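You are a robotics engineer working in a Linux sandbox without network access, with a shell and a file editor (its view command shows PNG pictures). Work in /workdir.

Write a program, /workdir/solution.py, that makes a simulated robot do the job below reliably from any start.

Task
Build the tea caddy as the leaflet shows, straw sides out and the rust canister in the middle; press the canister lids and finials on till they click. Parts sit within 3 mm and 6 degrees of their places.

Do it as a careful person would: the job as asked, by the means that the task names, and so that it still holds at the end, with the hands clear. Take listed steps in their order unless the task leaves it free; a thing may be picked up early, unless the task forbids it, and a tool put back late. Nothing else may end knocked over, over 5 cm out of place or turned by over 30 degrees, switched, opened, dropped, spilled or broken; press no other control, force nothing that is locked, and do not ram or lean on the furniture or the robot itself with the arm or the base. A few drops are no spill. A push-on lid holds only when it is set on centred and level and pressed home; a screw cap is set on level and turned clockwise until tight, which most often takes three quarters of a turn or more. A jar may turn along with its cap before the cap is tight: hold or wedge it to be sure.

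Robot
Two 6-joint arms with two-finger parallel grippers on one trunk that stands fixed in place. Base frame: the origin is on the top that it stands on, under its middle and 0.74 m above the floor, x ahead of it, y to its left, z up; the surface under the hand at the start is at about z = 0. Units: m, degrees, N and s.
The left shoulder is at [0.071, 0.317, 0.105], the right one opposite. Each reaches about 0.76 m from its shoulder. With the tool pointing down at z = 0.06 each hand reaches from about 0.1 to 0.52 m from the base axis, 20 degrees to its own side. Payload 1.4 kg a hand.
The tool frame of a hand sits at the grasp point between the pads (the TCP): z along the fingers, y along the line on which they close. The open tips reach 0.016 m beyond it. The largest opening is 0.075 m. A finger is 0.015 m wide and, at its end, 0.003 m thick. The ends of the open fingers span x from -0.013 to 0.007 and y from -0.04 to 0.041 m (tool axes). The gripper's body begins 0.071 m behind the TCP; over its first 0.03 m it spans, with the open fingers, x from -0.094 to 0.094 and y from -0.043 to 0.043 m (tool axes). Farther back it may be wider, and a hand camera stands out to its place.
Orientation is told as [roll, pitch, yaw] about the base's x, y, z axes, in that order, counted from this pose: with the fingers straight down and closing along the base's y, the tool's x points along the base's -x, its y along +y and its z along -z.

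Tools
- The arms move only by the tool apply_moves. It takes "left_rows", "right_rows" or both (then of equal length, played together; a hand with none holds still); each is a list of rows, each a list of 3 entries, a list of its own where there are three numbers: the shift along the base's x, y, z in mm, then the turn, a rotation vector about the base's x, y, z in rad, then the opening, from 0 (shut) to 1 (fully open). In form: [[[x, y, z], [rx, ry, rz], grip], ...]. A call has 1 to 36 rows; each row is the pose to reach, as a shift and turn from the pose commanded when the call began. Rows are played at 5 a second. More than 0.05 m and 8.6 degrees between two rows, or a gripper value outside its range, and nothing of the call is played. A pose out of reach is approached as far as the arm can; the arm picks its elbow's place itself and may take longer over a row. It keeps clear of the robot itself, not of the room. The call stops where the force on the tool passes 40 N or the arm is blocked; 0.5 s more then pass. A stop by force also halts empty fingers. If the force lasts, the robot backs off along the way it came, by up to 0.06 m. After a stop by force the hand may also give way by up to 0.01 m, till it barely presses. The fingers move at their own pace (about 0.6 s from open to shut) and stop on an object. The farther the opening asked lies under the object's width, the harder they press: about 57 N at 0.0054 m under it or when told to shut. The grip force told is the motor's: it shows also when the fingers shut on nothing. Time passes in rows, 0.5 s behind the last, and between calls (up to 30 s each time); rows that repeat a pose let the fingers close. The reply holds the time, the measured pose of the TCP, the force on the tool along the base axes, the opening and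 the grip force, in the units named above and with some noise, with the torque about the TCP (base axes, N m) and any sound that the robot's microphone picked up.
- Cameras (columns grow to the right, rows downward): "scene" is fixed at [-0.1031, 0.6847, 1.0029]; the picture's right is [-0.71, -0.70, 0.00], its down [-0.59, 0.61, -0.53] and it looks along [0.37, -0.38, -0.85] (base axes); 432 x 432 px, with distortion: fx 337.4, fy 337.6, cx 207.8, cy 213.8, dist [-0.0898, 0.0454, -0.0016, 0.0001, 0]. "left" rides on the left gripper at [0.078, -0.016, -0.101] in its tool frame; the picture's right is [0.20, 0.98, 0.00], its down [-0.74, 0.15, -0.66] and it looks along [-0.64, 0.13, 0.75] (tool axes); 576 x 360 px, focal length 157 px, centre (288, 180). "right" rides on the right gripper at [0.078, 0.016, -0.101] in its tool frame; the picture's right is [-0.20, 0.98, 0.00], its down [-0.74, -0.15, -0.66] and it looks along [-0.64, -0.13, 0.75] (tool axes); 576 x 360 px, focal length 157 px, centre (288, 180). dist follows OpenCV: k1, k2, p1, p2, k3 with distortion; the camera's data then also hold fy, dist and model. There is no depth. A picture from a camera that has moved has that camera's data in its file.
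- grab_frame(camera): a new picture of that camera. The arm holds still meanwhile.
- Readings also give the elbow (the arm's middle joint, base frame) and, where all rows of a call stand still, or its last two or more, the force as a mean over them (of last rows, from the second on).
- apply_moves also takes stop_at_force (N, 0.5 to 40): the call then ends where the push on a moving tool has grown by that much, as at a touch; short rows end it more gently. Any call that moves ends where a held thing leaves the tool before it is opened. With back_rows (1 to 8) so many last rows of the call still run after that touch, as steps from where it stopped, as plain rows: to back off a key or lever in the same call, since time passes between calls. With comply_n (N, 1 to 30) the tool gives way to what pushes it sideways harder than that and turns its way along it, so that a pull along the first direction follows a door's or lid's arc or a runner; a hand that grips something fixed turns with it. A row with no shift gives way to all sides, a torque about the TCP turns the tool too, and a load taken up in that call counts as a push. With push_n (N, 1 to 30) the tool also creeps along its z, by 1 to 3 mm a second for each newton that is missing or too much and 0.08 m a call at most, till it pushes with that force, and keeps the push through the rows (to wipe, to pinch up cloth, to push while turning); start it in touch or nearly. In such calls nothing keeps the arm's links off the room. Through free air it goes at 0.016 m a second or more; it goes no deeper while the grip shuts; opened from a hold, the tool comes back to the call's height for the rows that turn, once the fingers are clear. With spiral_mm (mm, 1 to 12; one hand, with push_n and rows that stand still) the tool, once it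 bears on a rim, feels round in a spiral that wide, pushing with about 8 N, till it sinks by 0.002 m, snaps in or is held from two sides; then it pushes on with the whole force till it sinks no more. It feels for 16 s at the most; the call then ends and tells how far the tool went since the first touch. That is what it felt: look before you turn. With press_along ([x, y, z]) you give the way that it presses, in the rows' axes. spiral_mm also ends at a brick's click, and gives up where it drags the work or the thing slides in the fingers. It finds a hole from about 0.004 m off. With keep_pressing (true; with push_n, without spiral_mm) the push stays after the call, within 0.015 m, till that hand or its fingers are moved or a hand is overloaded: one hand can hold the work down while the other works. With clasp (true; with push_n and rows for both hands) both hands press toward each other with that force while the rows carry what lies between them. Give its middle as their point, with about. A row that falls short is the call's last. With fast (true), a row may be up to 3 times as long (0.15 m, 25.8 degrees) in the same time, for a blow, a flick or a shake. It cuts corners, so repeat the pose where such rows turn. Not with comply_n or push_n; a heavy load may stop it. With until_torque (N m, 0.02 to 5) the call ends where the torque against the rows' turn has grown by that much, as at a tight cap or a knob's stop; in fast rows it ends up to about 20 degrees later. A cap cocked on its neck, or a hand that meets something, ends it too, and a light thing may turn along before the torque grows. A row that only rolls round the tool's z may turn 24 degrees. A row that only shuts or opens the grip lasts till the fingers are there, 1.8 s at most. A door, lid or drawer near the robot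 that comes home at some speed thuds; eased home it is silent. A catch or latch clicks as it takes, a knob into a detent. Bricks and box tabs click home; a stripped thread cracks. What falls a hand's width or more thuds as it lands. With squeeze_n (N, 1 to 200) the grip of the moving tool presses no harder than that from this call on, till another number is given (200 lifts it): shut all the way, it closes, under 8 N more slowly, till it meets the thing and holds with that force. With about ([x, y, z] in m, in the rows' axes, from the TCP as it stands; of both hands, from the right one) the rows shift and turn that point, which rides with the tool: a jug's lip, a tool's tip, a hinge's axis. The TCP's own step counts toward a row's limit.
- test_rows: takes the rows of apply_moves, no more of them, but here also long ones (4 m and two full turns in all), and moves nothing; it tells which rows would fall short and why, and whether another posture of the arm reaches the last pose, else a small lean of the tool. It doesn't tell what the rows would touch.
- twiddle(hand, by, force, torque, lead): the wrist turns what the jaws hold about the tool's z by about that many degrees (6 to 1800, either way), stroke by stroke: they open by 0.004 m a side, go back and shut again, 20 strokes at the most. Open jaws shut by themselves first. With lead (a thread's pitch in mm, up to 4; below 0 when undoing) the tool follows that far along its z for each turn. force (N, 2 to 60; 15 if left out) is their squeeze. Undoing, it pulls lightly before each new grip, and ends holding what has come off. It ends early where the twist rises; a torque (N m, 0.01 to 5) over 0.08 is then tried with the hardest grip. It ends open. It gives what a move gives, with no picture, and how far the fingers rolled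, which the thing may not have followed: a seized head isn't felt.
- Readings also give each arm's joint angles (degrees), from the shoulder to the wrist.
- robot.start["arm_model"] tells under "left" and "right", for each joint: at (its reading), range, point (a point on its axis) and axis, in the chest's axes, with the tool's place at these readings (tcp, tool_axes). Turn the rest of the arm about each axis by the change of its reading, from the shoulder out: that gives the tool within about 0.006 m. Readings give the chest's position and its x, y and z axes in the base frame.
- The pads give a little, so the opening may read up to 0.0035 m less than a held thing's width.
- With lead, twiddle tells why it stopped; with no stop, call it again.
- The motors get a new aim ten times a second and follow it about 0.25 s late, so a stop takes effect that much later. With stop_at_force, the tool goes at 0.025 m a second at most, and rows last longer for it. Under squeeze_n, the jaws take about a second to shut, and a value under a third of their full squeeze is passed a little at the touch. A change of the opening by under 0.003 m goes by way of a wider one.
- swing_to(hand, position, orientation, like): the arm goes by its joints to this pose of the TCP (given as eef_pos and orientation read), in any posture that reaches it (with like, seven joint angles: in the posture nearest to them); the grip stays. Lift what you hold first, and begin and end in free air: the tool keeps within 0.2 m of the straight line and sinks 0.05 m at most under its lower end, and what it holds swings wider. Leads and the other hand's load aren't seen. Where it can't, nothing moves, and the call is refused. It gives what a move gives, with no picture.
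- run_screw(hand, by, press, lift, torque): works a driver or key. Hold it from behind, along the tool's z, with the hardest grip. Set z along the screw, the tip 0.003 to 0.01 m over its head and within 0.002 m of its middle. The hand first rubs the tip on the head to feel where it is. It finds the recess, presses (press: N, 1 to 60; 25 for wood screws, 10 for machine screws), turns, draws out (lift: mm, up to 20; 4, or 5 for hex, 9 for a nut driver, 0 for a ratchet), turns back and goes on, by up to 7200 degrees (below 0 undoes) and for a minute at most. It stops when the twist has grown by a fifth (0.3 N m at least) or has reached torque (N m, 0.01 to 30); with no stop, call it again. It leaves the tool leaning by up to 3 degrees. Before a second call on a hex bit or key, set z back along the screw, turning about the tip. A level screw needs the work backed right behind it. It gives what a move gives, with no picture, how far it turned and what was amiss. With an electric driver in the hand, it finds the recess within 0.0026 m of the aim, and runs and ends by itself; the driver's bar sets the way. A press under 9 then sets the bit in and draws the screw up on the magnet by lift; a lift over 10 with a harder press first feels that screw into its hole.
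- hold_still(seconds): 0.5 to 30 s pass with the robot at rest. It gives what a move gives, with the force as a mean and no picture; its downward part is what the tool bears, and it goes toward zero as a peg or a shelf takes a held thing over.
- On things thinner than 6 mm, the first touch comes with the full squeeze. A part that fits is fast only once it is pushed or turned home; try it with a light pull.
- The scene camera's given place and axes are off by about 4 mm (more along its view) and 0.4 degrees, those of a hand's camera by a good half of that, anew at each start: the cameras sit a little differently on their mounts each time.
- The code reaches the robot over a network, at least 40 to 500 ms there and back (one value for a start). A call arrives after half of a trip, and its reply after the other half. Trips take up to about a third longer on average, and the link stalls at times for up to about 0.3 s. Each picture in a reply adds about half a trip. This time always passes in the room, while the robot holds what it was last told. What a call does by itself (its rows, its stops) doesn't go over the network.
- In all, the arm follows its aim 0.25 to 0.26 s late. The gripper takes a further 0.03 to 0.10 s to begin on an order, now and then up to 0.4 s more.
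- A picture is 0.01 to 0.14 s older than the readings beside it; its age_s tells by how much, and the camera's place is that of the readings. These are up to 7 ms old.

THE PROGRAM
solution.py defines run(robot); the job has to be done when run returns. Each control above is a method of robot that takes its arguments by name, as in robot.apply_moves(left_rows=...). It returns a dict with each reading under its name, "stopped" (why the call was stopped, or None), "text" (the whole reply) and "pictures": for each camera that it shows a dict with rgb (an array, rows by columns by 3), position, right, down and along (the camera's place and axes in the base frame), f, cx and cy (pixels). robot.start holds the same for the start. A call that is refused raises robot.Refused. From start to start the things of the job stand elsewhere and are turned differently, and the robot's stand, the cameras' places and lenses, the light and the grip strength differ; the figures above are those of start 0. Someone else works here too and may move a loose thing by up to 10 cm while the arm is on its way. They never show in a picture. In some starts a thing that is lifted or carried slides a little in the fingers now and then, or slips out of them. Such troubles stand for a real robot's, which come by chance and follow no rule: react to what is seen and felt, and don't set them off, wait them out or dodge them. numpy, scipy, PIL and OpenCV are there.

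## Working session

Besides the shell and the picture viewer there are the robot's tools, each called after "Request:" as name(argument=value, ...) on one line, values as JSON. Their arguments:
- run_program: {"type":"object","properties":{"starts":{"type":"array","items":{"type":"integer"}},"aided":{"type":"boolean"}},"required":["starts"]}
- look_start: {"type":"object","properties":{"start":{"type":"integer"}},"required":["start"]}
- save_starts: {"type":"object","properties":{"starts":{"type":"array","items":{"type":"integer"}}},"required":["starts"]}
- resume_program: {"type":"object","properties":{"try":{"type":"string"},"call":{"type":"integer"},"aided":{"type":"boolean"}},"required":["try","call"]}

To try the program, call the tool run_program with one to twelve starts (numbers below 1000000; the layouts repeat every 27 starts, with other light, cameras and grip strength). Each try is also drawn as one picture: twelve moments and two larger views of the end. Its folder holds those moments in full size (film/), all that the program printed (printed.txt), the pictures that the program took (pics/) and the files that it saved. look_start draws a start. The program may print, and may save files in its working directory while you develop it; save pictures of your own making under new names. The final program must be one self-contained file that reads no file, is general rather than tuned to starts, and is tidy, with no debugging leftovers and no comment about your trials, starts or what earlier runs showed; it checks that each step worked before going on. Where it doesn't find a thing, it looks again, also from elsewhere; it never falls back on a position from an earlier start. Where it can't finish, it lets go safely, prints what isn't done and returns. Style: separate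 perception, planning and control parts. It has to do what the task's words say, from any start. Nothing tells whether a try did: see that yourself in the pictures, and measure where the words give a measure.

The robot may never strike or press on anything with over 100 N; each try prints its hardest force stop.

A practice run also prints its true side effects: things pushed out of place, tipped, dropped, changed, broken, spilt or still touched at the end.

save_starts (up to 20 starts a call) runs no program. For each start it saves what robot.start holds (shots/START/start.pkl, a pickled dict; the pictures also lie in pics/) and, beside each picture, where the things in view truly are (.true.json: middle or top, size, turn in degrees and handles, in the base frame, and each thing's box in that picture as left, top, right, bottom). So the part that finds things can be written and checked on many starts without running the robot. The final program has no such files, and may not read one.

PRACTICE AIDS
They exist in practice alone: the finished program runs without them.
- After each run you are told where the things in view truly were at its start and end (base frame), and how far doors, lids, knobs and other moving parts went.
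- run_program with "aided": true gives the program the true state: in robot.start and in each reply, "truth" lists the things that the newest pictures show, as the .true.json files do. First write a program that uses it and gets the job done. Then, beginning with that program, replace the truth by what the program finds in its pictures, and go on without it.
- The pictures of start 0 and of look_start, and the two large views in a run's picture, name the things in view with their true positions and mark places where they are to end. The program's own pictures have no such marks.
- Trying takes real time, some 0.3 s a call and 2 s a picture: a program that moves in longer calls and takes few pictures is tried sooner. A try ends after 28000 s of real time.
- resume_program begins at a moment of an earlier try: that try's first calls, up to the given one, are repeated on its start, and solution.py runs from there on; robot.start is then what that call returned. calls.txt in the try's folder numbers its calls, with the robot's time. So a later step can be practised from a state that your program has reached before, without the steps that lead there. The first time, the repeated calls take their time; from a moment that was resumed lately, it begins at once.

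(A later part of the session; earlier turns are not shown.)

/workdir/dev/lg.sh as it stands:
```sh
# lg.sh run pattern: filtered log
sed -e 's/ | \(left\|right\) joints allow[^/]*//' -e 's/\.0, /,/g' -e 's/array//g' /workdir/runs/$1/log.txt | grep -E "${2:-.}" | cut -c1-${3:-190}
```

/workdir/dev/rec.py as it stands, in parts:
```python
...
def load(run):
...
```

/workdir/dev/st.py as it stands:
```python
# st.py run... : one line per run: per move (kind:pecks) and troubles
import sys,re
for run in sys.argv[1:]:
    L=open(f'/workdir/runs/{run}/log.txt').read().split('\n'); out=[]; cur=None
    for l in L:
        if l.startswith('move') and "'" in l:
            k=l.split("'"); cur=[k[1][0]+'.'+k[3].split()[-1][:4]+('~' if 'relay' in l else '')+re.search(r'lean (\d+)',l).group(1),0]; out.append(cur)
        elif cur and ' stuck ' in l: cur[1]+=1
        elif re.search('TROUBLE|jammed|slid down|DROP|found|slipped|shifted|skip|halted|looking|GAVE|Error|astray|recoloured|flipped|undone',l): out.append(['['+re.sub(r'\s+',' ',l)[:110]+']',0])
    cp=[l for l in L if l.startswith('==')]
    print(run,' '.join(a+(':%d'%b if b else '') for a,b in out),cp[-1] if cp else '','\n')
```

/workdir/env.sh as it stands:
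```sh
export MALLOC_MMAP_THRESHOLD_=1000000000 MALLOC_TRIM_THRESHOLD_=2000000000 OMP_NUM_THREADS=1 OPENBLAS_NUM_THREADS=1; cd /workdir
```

```bash
. /workdir/env.sh; cd /workdir; python dev/st.py 027_start46 027_start32 027_start38 027_start45; bash dev/lg.sh 027_start32 | tail -90
```

```text
027_start46 [26 found 23] l.cani0 l.cani5 l.cani10 r.lid~0 l.lid0:1 r.lid~0 l.lid0 r.lid~0 l.lid5 l.post5 l.post5 l.post15 l.post15 l.pane5 l.pane20 l.pane5 l.pane~10 l.pane10 l.coll5 l.fini5 l.fini5 l.fini15 l.fini20 r.lid~10 l.lid10 [undone []] == checkpoint 701 t=1119 cpu=171 real=1538 

027_start32 [26 found 23] l.cani0 l.cani0 l.cani5 r.lid~0 l.lid0 r.lid~15 l.lid0:2 r.lid~15 l.lid0:3 l.post5 l.post25 l.post30 [373 slipped? False] [373 slipped? False] [376 slipped? False] [376 slipped? False] l.post~90 [392 halted None row 5 (row 5: the arm would meet the robot's body; short by 0.009 m and 0.0 degrees)] [394 halted None row 1 (row 1: the arm would meet the robot's body; short by 0.005 m and 0.0 degrees)] [395 halted None row 1 (row 1: the arm would meet the robot's body; short by 0.005 m and 0.0 degrees)] [396 halted None row 1 (row 1: the arm would meet the robot's body; short by 0.005 m and 0.0 degrees)] [397 halted None row 1 (row 1: the arm would meet the robot's body; short by 0.005 m and 0.0 degrees)] [399 halted None row 1 (row 1: the arm would meet the robot's body; short by 0.005 m and 0.0 degrees)] [400 halted None row 1 (row 1: the arm would meet the robot's body; short by 0.005 m and 0.0 degrees)] [400 TROUBLE the left hand cannot get at the post] l.post~90 [406 halted None row 5 (row 5: the arm would meet the robot's body; short by 0.009 m and 0.0 degrees)] [408 halted None row 1 (row 1: the arm would meet the robot's body; short by 0.005 m and 0.0 degrees)] [409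 halted None row 1 (row 1: the arm would meet the robot's body; short by 0.005 m and 0.0 degrees)] [410 halted None row 1 (row 1: the arm would meet the robot's body; short by 0.005 m and 0.0 degrees)] [411 halted None row 1 (row 1: the arm would meet the robot's body; short by 0.005 m and 0.0 degrees)] [413 halted None row 1 (row 1: the arm would meet the robot's body; short by 0.005 m and 0.0 degrees)] [414 halted None row 1 (row 1: the arm would meet the robot's body; short by 0.005 m and 0.0 degrees)] [414 TROUBLE the left hand cannot get at the post] l.post~90 [420 halted None row 4 (row 4: the arm would meet the robot's body; short by 0.005 m and 0.0 degrees)] [422 halted None row 1 (row 1: the arm would meet the robot's body; short by 0.004 m and 0.0 degrees)] [423 halted None row 1 (row 1: the arm would meet the robot's body; short by 0.005 m and 0.0 degrees)] [424 halted None row 1 (row 1: the arm would meet the robot's body; short by 0.005 m and 0.0 degrees)] [425 halted None row 1 (row 1: the arm would meet the robot's body; short by 0.005 m and 0.0 degrees)] [427 halted None row 1 (row 1: the arm would meet the robot's body; short by 0.006 m and 0.0 degrees)] [428 halted None row 1 (row 1: the arm would meet the robot's body; short by 0.005 m and 0.0 degrees)] [428 TROUBLE the left hand cannot get at the post] l.post~90 [434 halted None row 5 (row 5: the arm would meet the robot's body; short by 0.006 m and 0.0 degrees)] [436 halted None row 1 (row 1: the arm would meet the robot's body; short by 0.004 m and 0.0 degrees)] [437 halted None row 1 (row 1: the arm would meet the robot's body; short by 0.006 m and 0.0 degrees)] [438 halted None row 1 (row 1: the arm would meet the robot's body; short by 0.005 m and 0.0 degrees)] [439 halted None row 1 (row 1: the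 arm would meet the robot's body; short by 0.005 m and 0.0 degrees)] [441 halted None row 1 (row 1: the arm would meet the robot's body; short by 0.005 m and 0.0 degrees)] [442 halted None row 1 (row 1: the arm would meet the robot's body; short by 0.005 m and 0.0 degrees)] l.post~135 l.post180:7 [504 halted None row 11 (row 11: the arm would meet the robot's body; short by 0.007 m and 0.0 degrees)] [505 halted None row 2 (row 2: the arm would meet the robot's body; short by 0.005 m and 0.0 degrees)] [507 halted None row 1 (row 1: the arm would meet the robot's body; short by 0.003 m and 0.0 degrees)] [513 halted None row 10 (row 10: the arm would meet the robot's body; short by 0.005 m and 0.0 degrees)] [514 halted None row 2 (row 2: the arm would meet the robot's body; short by 0.005 m and 0.0 degrees)] [516 halted None row 1 (row 1: the arm would meet the robot's body; short by 0.003 m and 0.0 degrees)] [522 halted None row 10 (row 10: the arm would meet the robot's body; short by 0.003 m and 0.0 degrees)] [523 halted None row 2 (row 2: the arm would meet the robot's body; short by 0.005 m and 0.0 degrees)] [525 halted None row 1 (row 1: the arm would meet the robot's body; short by 0.003 m and 0.0 degrees)] [531 halted None row 9 (row 9: the arm would meet the robot's body; short by 0.005 m and 0.0 degrees)] [532 halted None row 1 (row 1: the arm would meet the robot's body; short by 0.003 m and 0.0 degrees)] [534 halted None row 1 (row 1: the arm would meet the robot's body; short by 0.004 m and 0.0 degrees)] [540 halted None row 9 (row 9: the arm would meet the robot's body; short by 0.006 m and 0.0 degrees)] [541 halted None row 2 (row 2: the arm would meet the robot's body; short by 0.005 m and 0.0 degrees)] [543 halted None row 1 (row 1: the arm would meet the robot's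 body; short by 0.003 m and 0.0 degrees)] [549 halted None row 9 (row 9: the arm would meet the robot's body; short by 0.005 m and 0.0 degrees)] [550 halted None row 2 (row 2: the arm would meet the robot's body; short by 0.005 m and 0.0 degrees)] [563 halted None row 11 (row 11: the arm would meet the robot's body; short by 0.004 m and 0.0 degrees)] [564 halted None row 1 (row 1: the arm would meet the robot's body; short by 0.003 m and 0.0 degrees)] [579 halted None row 10 (row 10: the arm would meet the robot's body; short by 0.004 m and 0.0 degrees)] [580 halted None row 1 (row 1: the arm would meet the robot's body; short by 0.003 m and 0.0 degrees)] [581 halted None row 1 (row 1: the arm would meet the robot's body; short by 0.003 m and 0.0 degrees)] [582 halted None row 2 (row 2: the arm would meet the robot's body; short by 0.005 m and 0.0 degrees)] [588 halted None row 10 (row 10: the arm would meet the robot's body; short by 0.006 m and 0.0 degrees)] [589 halted None row 2 (row 2: the arm would meet the robot's body; short by 0.005 m and 0.0 degrees)] [591 halted None row 1 (row 1: the arm would meet the robot's body; short by 0.004 m and 0.0 degrees)] [597 halted None row 9 (row 9: the arm would meet the robot's body; short by 0.006 m and 0.0 degrees)] [598 halted None row 1 (row 1: the arm would meet the robot's body; short by 0.003 m and 0.0 degrees)] [599 halted None row 2 (row 2: the arm would meet the robot's body; short by 0.003 m and 0.0 degrees)] [600 halted None row 1 (row 1: the arm would meet the robot's body; short by 0.003 m and 0.0 degrees)] [620 halted None row 10 (row 10: the arm would meet the robot's body; short by 0.006 m and 0.0 degrees)] [621 halted None row 2 (row 2: the arm would meet the robot's body; short by 0.005 m and 0.0 degrees)]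 [622 halted None row 1 (row 1: the arm would meet the robot's body; short by 0.003 m and 0.0 degrees)] [623 halted None row 2 (row 2: the arm would meet the robot's body; short by 0.006 m and 0.0 degrees)] [657 halted None row 10 (row 10: the arm would meet the robot's body; short by 0.003 m and 0.0 degrees)] [658 halted None row 1 (row 1: the arm would meet the robot's body; short by 0.003 m and 0.0 degrees)] [659 halted None row 1 (row 1: the arm would meet the robot's body; short by 0.003 m and 0.0 degrees)] [660 halted None row 2 (row 2: the arm would meet the robot's body; short by 0.005 m and 0.0 degrees)] [666 halted None row 8 (row 8: the arm would meet the robot's body; short by 0.003 m and 0.0 degrees)] [667 halted None row 1 (row 1: the arm would meet the robot's body; short by 0.003 m and 0.0 degrees)] [669 halted None row 1 (row 1: the arm would meet the robot's body; short by 0.004 m and 0.0 degrees)] [670 TROUBLE the post does not go in] l.post180 l.pane0 l.pane5 [763 slid down 4.1] l.pane10 [798 TROUBLE neither hand can bring the part to its place] [798 TROUBLE neither hand can bring the part to its place] [798 TROUBLE neither hand can bring the part to its place] [798 TROUBLE neither hand can bring the part to its place] [GAVE UP dev guard] [undone ['long panels', 'collar', 'finials', 'sunburst lid']] == checkpoint 798 t=1302 cpu=294 real=2122 

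027_start38 [26 found 23] l.cani0 l.cani5 [86 jammed 44.9] l.cani0 r.lid~0 l.lid0 r.lid~0 l.lid5 r.lid~5 l.lid0 l.post5 l.post10:1 l.post20 [380 slid down 3.4] l.post20 [390 halted None row 1 (row 1: the arm would meet the robot's body; short by 0.005 m and 0.0 degrees)] [390 TROUBLE the left arm was stopped] l.post25 [391 halted None row 15 (row 15: the arm would meet the robot's body; short by 0.001 m and 3.0 degrees)] [391 TROUBLE the left arm was stopped on its way] l.post~5 [395 halted None row 1 (row 1: the arm would meet the robot's body; short by 0.014 m and 3.0 degrees)] [397 halted None row 1 (row 1: the arm would meet the robot's body; short by 0.005 m and 1.0 degrees)] [398 halted None row 1 (row 1: the arm would meet the robot's body; short by 0.005 m and 1.0 degrees)] [399 halted None row 1 (row 1: the arm would meet the robot's body; short by 0.005 m and 1.0 degrees)] [400 halted None row 1 (row 1: the arm would meet the robot's body; short by 0.004 m and 1.0 degrees)] [401 halted None row 1 (row 1: the arm would meet the robot's body; short by 0.009 m and 1.0 degrees)] [401 TROUBLE the left arm was stopped] l.post25 [402 halted None row 1 (row 1: the arm would meet the robot's body; short by 0.006 m and 7.0 degrees)] [402 TROUBLE the left arm was stopped on its way] l.post~30 [408 halted None row 4 (row 4: the arm would meet the robot's body; short by 0.006 m and 0.0 degrees)] [410 halted None row 1 (row 1: the arm would meet the robot's body; short by 0.005 m and 0.0 degrees)] [411 halted None row 1 (row 1: the arm would meet the robot's body; short by 0.005 m and 0.0 degrees)] [412 halted None row 1 (row 1: the arm would meet the robot's body; short by 0.005 m and 0.0 degrees)] [413 halted None row 1 (row 1: the arm would meet the robot's body; short by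 0.005 m and 0.0 degrees)] [415 halted None row 1 (row 1: the arm would meet the robot's body; short by 0.005 m and 0.0 degrees)] [416 halted None row 1 (row 1: the arm would meet the robot's body; short by 0.005 m and 0.0 degrees)] [416 TROUBLE the left hand cannot get at the post] r.post~35 [427 shifted? post False] [427 shifted? post False] [443 slid down 3.5] l.post5 l.pane0 [510 slid down 2.7] l.pane~0 l.pane5 l.pane5 l.pane5 l.coll0 l.fini5 l.fini5 l.fini25 [729 slipped? False] [729 slipped? False] l.fini30:17 l.lid10 [undone []] == checkpoint 924 t=1423 cpu=224 real=2261 

027_start45 [20 skip view no clear way for the right arm] [24 found 23] l.post~25 l.cani~50 [61 shifted? teal canister False] [61 shifted? teal canister False] [61 TROUBLE the teal canister is not where it was] [68 found again teal canister at [719.2 446.5 0.4] from [721.5 446.7]] l.cani~50 [73 shifted? teal canister False] [73 shifted? teal canister False] [73 TROUBLE the teal canister is not where it was] [80 found again teal canister at [712.7 353.3 0.4] from [720.6 447.0]] l.cani~50 l.cani0 l.cani~50 [144 slipped? True] l.cani0 [169 slipped? True] l.cani30 l.lid5 l.lid25:2 r.lid~5 l.lid0 l.post5 l.post5 l.post5 l.post25 l.pane10 l.pane~10 l.pane0 l.pane10 l.pane5 l.coll0 l.fini5 l.fini5 l.fini5 l.fini10 l.lid10 [undone []] == checkpoint 747 t=1106 cpu=208 real=1611 

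687 take0     err [ 0.5  0.3  1.5 -0.1 -0.1  0.3] F [0 0 1] w 38.0 seen True 0.91/0.80/1/n175 miss rack
689 gripped   err [ 0.7 -0.6  0.4 -0.0 -0.1  0.1] F [0 0 0] w 23.3
693 lifted    err [0.0 0.0 0.0 0.0 0.0 0.0] F [-4  0 -2] w 23.3 seen True 0.84/0.67/1/n112 in [  1.1  -0.1 -32.0] sd [0.6 0.4 0.4] pl None
695 above     err [0.0 0.0 0.0 0.0 0.0 0.0] F [0 0 0] w 23.3 seen True 0.78/0.54/0/n112 in [  1.2  -0.1 -32.0] sd [0.2 0.4 0.4] pl True
698 entry     err [ 0.2  0.2 -0.8 -0.2 -0.4 -0.0] F [0 0 1] w 23.3 seen True 0.77/0.59/0/n111 in [  1.2  -0.1 -32.1] sd [0.2 0.4 0.4] pl True
698 entry2    err [ 0.2  0.2  0.2 -0.2 -0.4 -0.0] F [0 0 1] w 23.3 seen True 0.77/0.59/0/n111 in [  1.2  -0.1 -32.1] sd [0.2 0.4 0.4] pl True
699 down 78.3 err [-0.2  0.8 -6.2  0.1 -0.4  0.2] F [1 3 1] w 23.3
700 entry2    err [ 0.2  0.3  0.2 -0.1 -0.3  0.1] F [0 1 0] w 23.3
701 down 56.3 err [-0.1  0.4 -2.2 -0.1  0.1  0.1] F [ 0 -1  1] w 23.3
702 press 3   err [-0.2  0.8 53.8 -0.2  0.3 -0.1] F [ 0 -1  1] w 23.3
703 down 3    err [-0.2 -0.2  8.6 -0.5  0.4  0.0] F [-1  1  8] w 23.3
704 down -2   err [-0.2 -0.3  1.7 -0.4  0.5  0.0] F [1 1 6] w 23.3
705 press 3   err [-0.3  0.2  1.4 -0.4  0.7 -0.1] F [-1  0  2] w 23.3
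706 press 0   err [-0.2  0.2  1.5 -0.5  0.8 -0.1] F [-1 -2  0] w 23.3
707 seated    err [ 0.2 -0.5  1.3  0.0  0.6 -0.1] F [-1 -2  0] w 23.3 seen True 0.46/0.30/0/n65 Sin [  1.5  -0.0 -31.9] sd [0.2 0.5 0.5] pl True miss golden canister
708 opened    err [0.0 0.0 0.0 0.0 0.0 0.0] F [ 0  0 -1] w 31.0
710 left      err [0.0 0.0 0.0 0.0 0.0 0.0] F [ 0  0 -1] w 31.0 seen True 0.95/0.96/2/n59
710 off seat [ 0.3 -1.0  0.2  0.1  0.3 -0.4]
== checkpoint 710 t=1150 cpu=220 real=1787
move ('left', 'short panel', ([248,432,  5.0]), 'to', ([327,195, 18.0]), '', 'cost 1.4 lean 0')
713 above     err [0.0 0.0 0.0 0.0 0.0 0.0] F [ 0 -1  0] w 19.2 seen True 0.92/0.79/0/n85
715 take      err [2.8 0.4 1.9 0.2 0.3 0.2] F [2 1 1] w 19.2 seen True 0.92/0.77/1/n114
718 take0     err [ 0.9  0.2  0.2 -0.2  0.5 -0.2] F [1 0 1] w 19.2 seen True 0.93/0.82/1/n147
720 gripped   err [ 0.2 -0.5 -1.1 -0.3  0.5 -0.2] F [0 0 1] w 4.1
723 lifted    err [0.0 0.0 0.0 0.0 0.0 0.0] F [-1  1 -2] w 4.1 seen True 0.72/0.44/2/n106 in [-1.0 -0.0 56.0] sd [0.4 0.7 0.4] pl None
725 above     err [0.0 0.0 0.0 0.0 0.0 0.0] F [0 0 1] w 4.1 seen True 0.66/0.44/1/n83 in [-1.0 -0.2 56.0] sd [0.3 0.6 0.5] pl True miss golden canister,post,teal canister
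728 entry     err [-0.4 -0.4 -0.3  0.1 -0.5  0.1] F [-1  1  1] w 4.1 seen False 0.36/0.10/0/n81 in [-1.0 -0.2 56.0] sd [0.3 0.6 0.4] pl True miss post,teal canister,short panel
728 entry2    err [-0.4 -0.4  0.7  0.1 -0.5  0.1] F [-1  1  1] w 4.1 seen False 0.36/0.10/0/n81 in [-1.0 -0.2 56.0] sd [0.3 0.6 0.4] pl True miss post,teal canister,short panel
729 down 59.5 err [ 0.2 -1.0 -7.0  0.1 -0.1  0.0] F [0 1 0] w 4.1
730 down 3    err [ 0.9 -0.8  2.4  0.3  0.0  0.1] F [0 0 1] w 4.1
731 down -2   err [ 0.9 -0.9 -0.3  0.2 -0.2  0.2] F [ 2 -1  3] w 4.1
732 press 0   err [ 0.7 -1.4 -0.4  0.2 -0.1  0.1] F [-2  2  1] w 4.1
733 seated    err [ 0.6 -1.0 -0.3  0.1 -0.1  0.3] F [-2  2  1] w 4.1 seen True 0.87/0.73/0/n30 in [-1.1 -0.1 56.0] sd [0.2 0.6 0.4] pl True miss post,teal canister,rust canister
734 opened    err [0.0 0.0 0.0 0.0 0.0 0.0] F [-2  1  0] w 12.4
736 left      err [0.0 0.0 0.0 0.0 0.0 0.0] F [-2  1 -2] w 12.4 seen True 0.86/0.78/0/n50 miss post,teal canister
736 off seat [ 0.7 -1.0 -0.0  0.3  0.2  0.8]
== checkpoint 736 t=1188 cpu=224 real=1862
move ('left', 'short panel', ([213,450,  5.0]), 'to', ([171,231, 18.0]), '', 'cost 11.0 lean 5')
739 above     err [0.0 0.0 0.0 0.0 0.0 0.0] F [1 0 0] w 19.1 seen True 0.89/0.68/0/n70
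741 take      err [ 1.2  2.7  1.2 -0.5 -0.4  0.0] F [0 2 1] w 19.1 seen True 0.88/0.84/0/n89
744 take0     err [ 2.1  1.1  0.7 -0.7  0.1 -0.2] F [-1  1  1] w 19.1 seen True 0.85/0.70/0/n144
747 gripped   err [-0.0 -0.5 -0.5  0.1 -0.1  0.1] F [0 1 0] w 3.9
750 lifted    err [0.0 0.0 0.0 0.0 0.0 0.0] F [ 0 -1 -1] w 3.8 seen True 0.84/0.54/1/n107 in [-3.6  0.1 39.4] sd [0.3 0.5 0.5] pl None
752 above     err [0.0 0.0 0.0 0.0 0.0 0.0] F [ 0 -1 -1] w 3.8 seen True 0.91/0.83/0/n90 in [-3.6 -0.0 39.4] sd [0.3 0.4 0.5] pl True miss post
755 entry     err [ 0.5  0.5 -0.8 -0.1 -0.2 -0.3] F [-1 -3 -2] w 3.8 seen True 0.54/0.71/1/n85 in [-3.5 -0.0 39.5] sd [0.2 0.4 0.5] pl True miss post
757 entry2    err [ 0.3  0.3 -0.4 -0.1 -0.1 -0.1] F [0 0 1] w 3.8
758 down 59.5 err [-0.9 -0.1 -5.8 -0.0  0.1 -0.2] F [1 1 0] w 3.8
759 down 3    err [ 0.5 -0.2  4.4 -0.1 -0.1 -0.2] F [1 0 3] w 3.8
760 down -2   err [ 0.6 -0.7  3.8 -0.3 -0.1 -0.3] F [-1  1  9] w 3.8
761 press 3   err [ 0.6 -0.2  4.0 -0.4 -0.0  0.0] F [ 0 -1  3] w 3.8
762 press 6   err [ 0.4  0.2  3.5 -0.3  0.1 -0.1] F [-1  0  5] w 3.8
763 press 0   err [ 0.6 -1.0  4.1 -0.6  0.1 -0.2] F [0 1 1] w 3.8
763 slid down 4.1
764 seated    err [ 1.0 -0.3 -0.4  0.3  0.1  0.0] F [0 1 1] w 3.8 seen True 0.91/0.76/1/n34 in [-4.4  0.0 43.9] sd [0.5 1.5 1.4] pl True
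765 opened    err [0.0 0.0 0.0 0.0 0.0 0.0] F [0 0 0] w 12.1
767 left      err [0.0 0.0 0.0 0.0 0.0 0.0] F [ 0  0 -1] w 12.1 seen True 1.00/0.94/1/n48 miss post
767 off seat [ 0.9 -0.3 -0.1  0.2 -1.0  0.6]
== checkpoint 767 t=1243 cpu=237 real=1974
move ('left', 'long panel', ([284,413,  5.0]), 'to', ([260,262, 18.0]), '', 'cost 11.0 lean 10')
770 above     err [0.0 0.0 0.0 0.0 0.0 0.0] F [-1 -1 -1] w 19.0 seen True 0.92/0.78/1/n124
772 take      err [ 3.4  0.6 -0.9  0.2  0.7 -0.1] F [ 1 -1  2] w 19.0 seen True 0.95/0.80/1/n151
775 take0     err [ 0.3  1.3  2.5 -0.1  0.2  0.0] F [2 0 0] w 19.0 seen True 0.88/0.67/0/n146
779 gripped   err [-0.6 -0.8 -0.6 -0.1  0.1 -0.0] F [ 1  1 -1] w 3.9
782 lifted    err [0.0 0.0 0.0 0.0 0.0 0.0] F [ 0  0 -1] w 3.8 seen True 0.78/0.58/4/n97 in [-7.4  0.1 38.7] sd [0.4 0.6 0.5] pl None
784 above     err [0.0 0.0 0.0 0.0 0.0 0.0] F [1 1 2] w 3.8 seen True 1.00/0.64/0/n64 in [-7.4  0.1 38.7] sd [0.6 0.3 0.4] pl True miss golden canister,teal canister
787 entry     err [ 1.3  0.0 -0.2  0.4 -0.4 -0.2] F [-1  0  0] w 3.8 seen True 1.00/0.61/0/n64 in [-7.3  0.2 38.7] sd [0.6 0.2 0.4] pl True miss golden canister,teal canister
789 entry2    err [ 0.1  0.6  0.1  0.2  0.0 -0.1] F [-2 -1 -2] w 3.8
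790 down 59.5 err [-0.8  0.6 -2.2  0.2 -0.0 -0.1] F [ 3 -1  5] w 3.8
791 press 3   err [ 1.2 -0.4 55.6  0.2 -0.3 -0.2] F [1 0 0] w 3.8
792 down 3    err [ 0.1 -0.3  2.2  0.0  0.4  0.1] F [0 0 1] w 3.8
793 down -2   err [ 0.5 -0.4  0.4 -0.0  0.1 -0.1] F [1 0 2] w 3.8
794 press 0   err [ 0.3 -0.3  0.7 -0.0  0.2 -0.1] F [-1  1  0] w 3.8
795 seated    err [ 0.4  0.1  0.6  0.0  0.0 -0.1] F [-1  1  0] w 3.8 seen True 0.98/0.75/0/n64 in [-7.3  0.2 38.7] sd [0.5 0.2 0.4] pl True miss golden canister,post,teal canister
796 opened    err [0.0 0.0 0.0 0.0 0.0 0.0] F [0 0 0] w 12.0
798 left      err [0.0 0.0 0.0 0.0 0.0 0.0] F [ 0  1 -2] w 12.0 seen True 0.93/0.78/0/n72 miss golden canister,teal canister
798 off seat [0.5 0.1 0.9 0.4 0.2 0.1]
== checkpoint 798 t=1302 cpu=262 real=2090
move None
798 TROUBLE neither hand can bring the part to its place
== checkpoint 798 t=1302 cpu=272 real=2101
move None
798 TROUBLE neither hand can bring the part to its place
== checkpoint 798 t=1302 cpu=283 real=2111
move None
798 TROUBLE neither hand can bring the part to its place
== checkpoint 798 t=1302 cpu=294 real=2122
move None
798 TROUBLE neither hand can bring the part to its place
GAVE UP dev guard
undone ['long panels', 'collar', 'finials', 'sunburst lid']
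```

```bash
. /workdir/env.sh; cd /workdir; ls shots | tr '\n' ' '; python - <<'EOF'
import json,glob
for s in sorted(glob.glob('/workdir/shots/*'),key=lambda s:int(s.split('/')[-1])):
    T={}
    for f in glob.glob(s+'/pics/*.true.json')+glob.glob(s+'/*.true.json'):
        d=json.load(open(f))
        for t in (d if isinstance(d,list) else d.get('things',d)):
            try:
                if 'post' in t['name']: T[tuple(t['middle'])]=1
            except Exception as e: pass
    print(s.split('/')[-1],[k for k in T if k[2]<0.025 or (k[0]-.06)**2+(k[1]-.3)**2<.16**2])
EOF
```

```text
0 1 10 11 12 13 14 15 16 17 18 19 2 20 21 22 23 24 25 26 27 28 29 3 4 5 54 55 6 7 8 9 0 []
1 []
2 []
3 []
4 []
5 []
6 []
7 []
8 []
9 []
10 []
11 []
12 []
13 []
14 []
15 []
16 []
17 []
18 []
19 []
20 []
21 []
22 []
23 []
24 []
25 []
26 []
27 []
28 []
29 []
54 []
55 []
```

View /workdir/runs/027_start32/film.png

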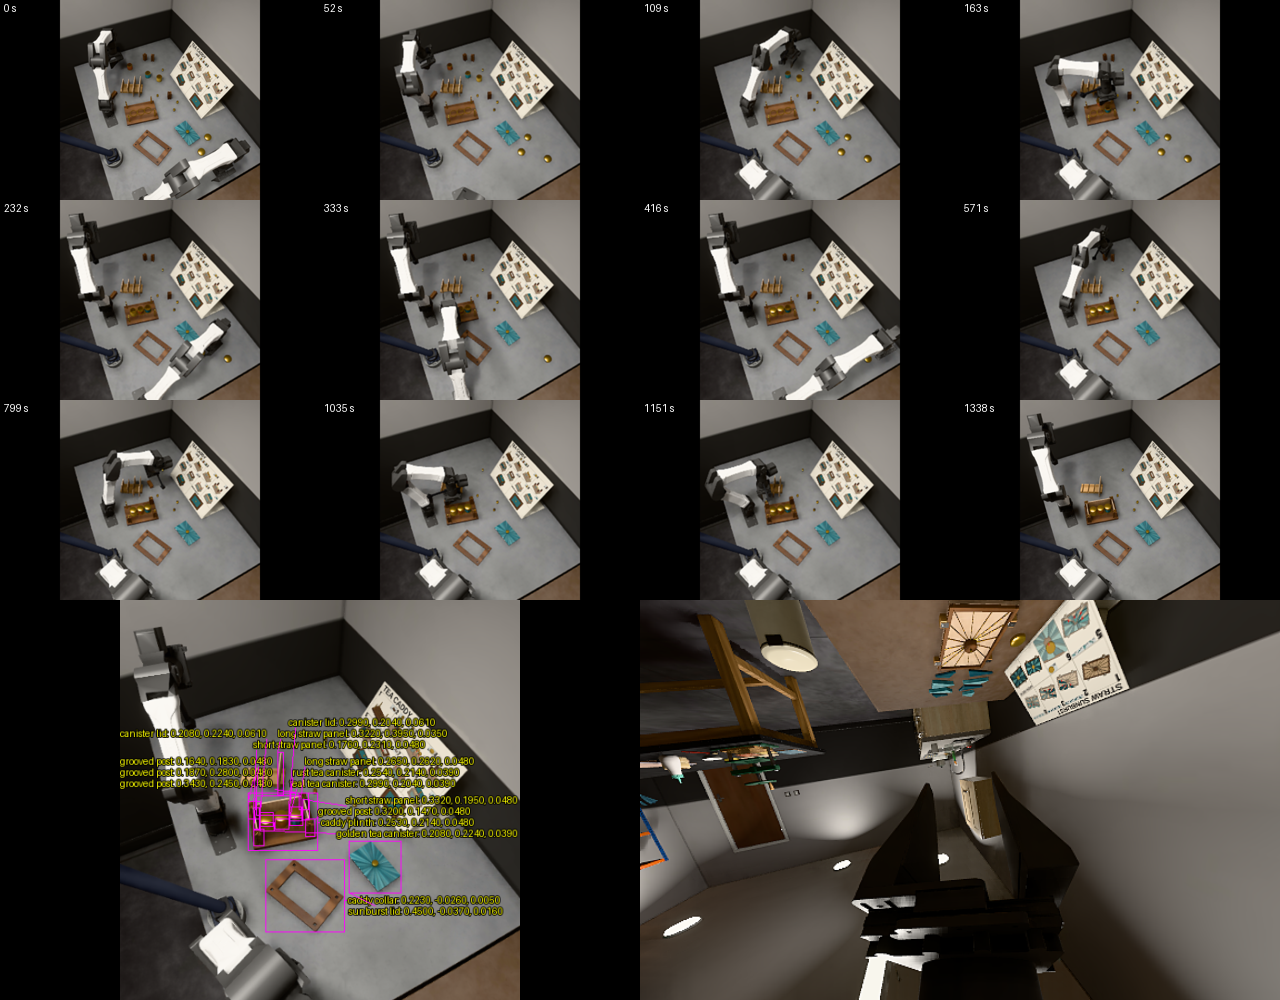

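```bash
. /workdir/env.sh; cd /workdir; ls shots/5 shots/5/pics; python - <<'EOF'
import json,glob
d=json.load(open(glob.glob('/workdir/shots/5/pics/*scene*.true.json')[0]))
print(str(d)[:600])
EOF
cat dev/t15.py; ls dev; sed -n 1,30p runs/027_start32/log.txt | cut -c1-200
```

```text
shots/5:
pics
start.pkl

shots/5/pics:
000_left.json
000_left.png
000_left.true.json
000_right.json
000_right.png
000_right.true.json
000_scene.json
000_scene.png
000_scene.true.json
{'time_s': 0.0, 'things': [{'name': 'caddy plinth', 'centre': [0.252, 0.211, 0.048], 'size': [0.2, 0.14, 0.096], 'yaw': -11.0, 'tilt': 0, 'foot_top_z': [0.0, 0.096], 'box': [134, 213, 204, 269]}, {'name': 'teal tea canister', 'centre': [0.422, 0.485, 0.021], 'size': [0.041, 0.041, 0.042], 'yaw': -99.0, 'tilt': 0, 'foot_top_z': [0.0, 0.043], 'box': [147, 192, 158, 205]}, {'name': 'rust tea canister', 'centre': [0.329, 0.62, 0.021], 'size': [0.041, 0.041, 0.042], 'yaw': -10.0, 'tilt': 0, 'foot_top_z': [0.0, 0.043], 'box': [107, 188, 119, 202]}, {'name': 'golden tea canister', 'centre': [0.482, 0
# panel planning in all layouts, optionally with one fallen flat
from t12 import *
job=job_of('024_start46'); sc=job.scene; rng=np.random.default_rng(3)
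for h in sc.hands.values(): h.forget(); h.refused=[]
for n in eval(sys.argv[1]):
    ps,_=layout(n,job); o=[]; t0=time.time(); used=[]
    if len(sys.argv)>2:
        t=ps[n%4]; spot=rng.uniform((.15,-.1),(.5,.05)); sc.put(t,upright(*spot,0,rng.uniform(0,6.3))@t.kind.rests[1+rng.integers(2)].pose,ON_TABLE); o.append(t.kind.name[:5]+str(spot.round(2)))
    for name,seats in job.steps[5:7]:
        seats=list(seats)
        while seats and len(o)<12:
            m=plan(sc,[p for p in ps if p not in used and p.kind is seats[0].kind],seats,0,job.draws)
            if m is None: o.append('FAIL'); break
            l1=np.degrees(np.arccos(-(m.thing.pose@m.grip)[2,2].clip(-1,1)))
            k='' if m.seat in seats else 'table' if not m.seat.on else ('rack' if m.seat.base.kind is RACKS else 'groove')+'|'*(not m.seat.upright)
            o.append(f"{m.side[0]}{l1:.0f}{k}:{m.cost:.0f}")
            sc.put(m.thing,m.seat.pose,ON_TABLE,m.seat.base)
            if m.seat in seats: seats.remove(m.seat); used.append(m.thing)
        o.append('/')
    print(n,'%.0fs'%(time.time()-t0),*o,flush=True)
G.pkl
__pycache__
ba.py
ba2.py
build.py
calls.py
cl.py
collect2.py
core.py
crops.py
cs.py
d1.py
d2.py
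dv.py
ed.py
ex.py
fa.py
fa2.py
fb.py
fc.py
fd.py
fg.py
fric1.py
fric2.py
geo.py
jt.py
kin.py
ko.py
ko2.py
ko3.py
ko4.py
ks.py
lf.py
lg.sh
ov.py
pj.py
pl.py
pshapes.py
pv.py
rec.py
rp.py
st.py
sv.py
t1.py
t10.py
t11.py
t12.py
t13.py
t14.py
t15.py
t2.py
t20.py
t21.py
t22.py
t3.py
t4.py
t5.py
t6.py
t7.py
t8.py
t9.py
tr.py
tx.py
views.py
vw.py
why.py
26 found 23
== checkpoint 26 t=65 cpu=40 real=125
move ('left', 'teal canister', array([419.0, 484.0,   0.0]), 'to', array([293.0, 201.0,  18.0]), '', 'cost 0.0 lean 0')
31 above     err [0.0 0.0 0.0 0.0 0.0 0.0] F [1 1 0] w 55.2 seen True 0.96/0.90/0/n122
33 take      err [ 0.5 -0.1 -2.1 -0.1  0.1 -0.4] F [-9 -5 -3] w 55.2 seen True 0.80/0.67/0/n138
35 take0     err [-2.1 -1.2 -0.4 -0.2  0.4 -0.1] F [-3 -1  0] w 55.2 seen True 0.61/0.50/3/n154
38 gripped   err [ 0.5  0.5  1.8  0.2 -0.2  0.0] F [0 0 0] w 39.3 | left joints allow a turn about the tool's z of: [120.0, -120.0]
41 lifted    err [0.0 0.0 0.0 0.0 0.0 0.0] F [-4 -1 -3] w 39.3 seen True 0.75/0.47/3/n153 Sin [-0.3  0.0 33.0] sd [0.6 0.5 0.6] pl None
43 above     err [0.0 0.0 0.0 0.0 0.0 0.0] F [1 0 1] w 39.2 seen True 0.80/0.64/1/n156 in [-0.4  0.0 33.2] sd [0.3 0.3 0.5] pl True
46 entry     err [-0.9  1.0 -0.7 -0.1  0.3 -0.1] F [-1  0 -1] w 39.2 seen True 0.60/0.44/1/n151 in [-0.5 -0.1 33.2] sd [0.3 0.3 0.5] pl True
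47 entry2    err [-0.1  0.1 -0.1  0.1 -0.0 -0.1] F [-1  0 -1] w 39.2 | left joints allow a turn about the tool's z of: [90.0, -160.0]
48 down 2.9  err [ 0.4 -0.2 -3.3 -0.1 -0.2 -0.0] F [-1  0  2] w 39.2 | left joints allow a turn about the tool's z of: [90.0, -160.0]
49 press 0   err [ 0.3 -0.0 -0.1 -0.0 -0.1 -0.0] F [1 0 0] w 39.2 | left joints allow a turn about the tool's z of: [90.0, -160.0]
50 seated    err [ 0.1  0.3  0.1 -0.1 -0.1 -0.1] F [1 0 0] w 39.2 seen True 0.70/0.45/1/n135 in [-0.5 -0.1 33.2] sd [0.2 0.3 0.4] pl True
51 opened    err [0.0 0.0 0.0 0.0 0.0 0.0] F [2 0 0] w 47.6 | left joints allow a turn about the tool's z of: [90.0, -160.0]
53 left      err [0.0 0.0 0.0 0.0 0.0 0.0] F [ 0  0 -1] w 47.6 seen True 0.61/0.36/1/n131
53 off seat [-0.1  0.3  0.3 -1.1 -0.5 -0.1]
== checkpoint 53 t=137 cpu=46 real=190
move ('left', 'rust canister', array([328.0, 618.0,  -0.0]), 'to', array([247.0, 211.0,  18.0]), '', 'cost 0.0 lean 0')
56 above     err [0.0 0.0 0.0 0.0 0.0 0.0] F [2 2 1] w 54.4 seen True 0.93/0.77/2/n123
58 take      err [-0.3  0.0  4.2  0.4 -0.3  0.2] F [-2 -3 -1] w 54.4 seen True 0.88/0.67/1/n133
60 take0     err [-0.4 -0.0  1.3  0.1 -0.1 -0.0] F [5 6 2] w 54.4 seen True 0.81/0.51/5/n162
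63 gripped   err [ 0.7 -0.3 -0.2 -0.0  0.0  0.1] F [0 0 0] w 39.9 | left joints allow a turn about the tool's z of: [140.0, -90.0]
66 lifted    err [0.0 0.0 0.0 0.0 0.0 0.0] F [-1 -2 -1] w 39.9 seen True 0.79/0.52/0/n156 in [-0.1 -0.1 31.8] sd [0.6 0.6 0.6] pl None
68 above     err [0.0 0.0 0.0 0.0 0.0 0.0] F [1 0 2] w 39.9 seen True 0.54/0.53/0/n151 in [-0.0 -0.1 31.8] sd [0.4 0.3 0.4] pl True
71 entry     err [-0.7 -0.5 -0.1  0.1  0.3 -0.0] F [0 0 0] w 39.8 seen True 0.48/0.33/0/n141 in [ 0.1 -0.2 31.8] sd [0.3 0.2 0.4] pl True
72 entry2    err [ 0.6 -0.1 -0.3  0.1 -0.1 -0.1] F [2 0 1] w 39.8 | left joints allow a turn about the tool's z of: [140.0, -110.0]
73 down 2.9  err [-0.5 -0.1 -2.9  0.1  0.1 -0.2] F [2 0 4] w 39.8 | left joints allow a turn about the tool's z of: [140.0, -110.0]
74 press 0   err [-0.6  0.2  0.5  0.2  0.2 -0.2] F [0 0 1] w 39.8 | left joints allow a turn about the tool's z of: [140.0, -110.0]
75 seated    err [-0.6  0.3  0.6  0.2  0.1 -0.2] F [0 0 1] w 39.8 seen True 0.57/0.42/0/n139 in [ 0.1 -0.2 31.7] sd [0.3 0.2 0.4] pl True miss teal canister
```

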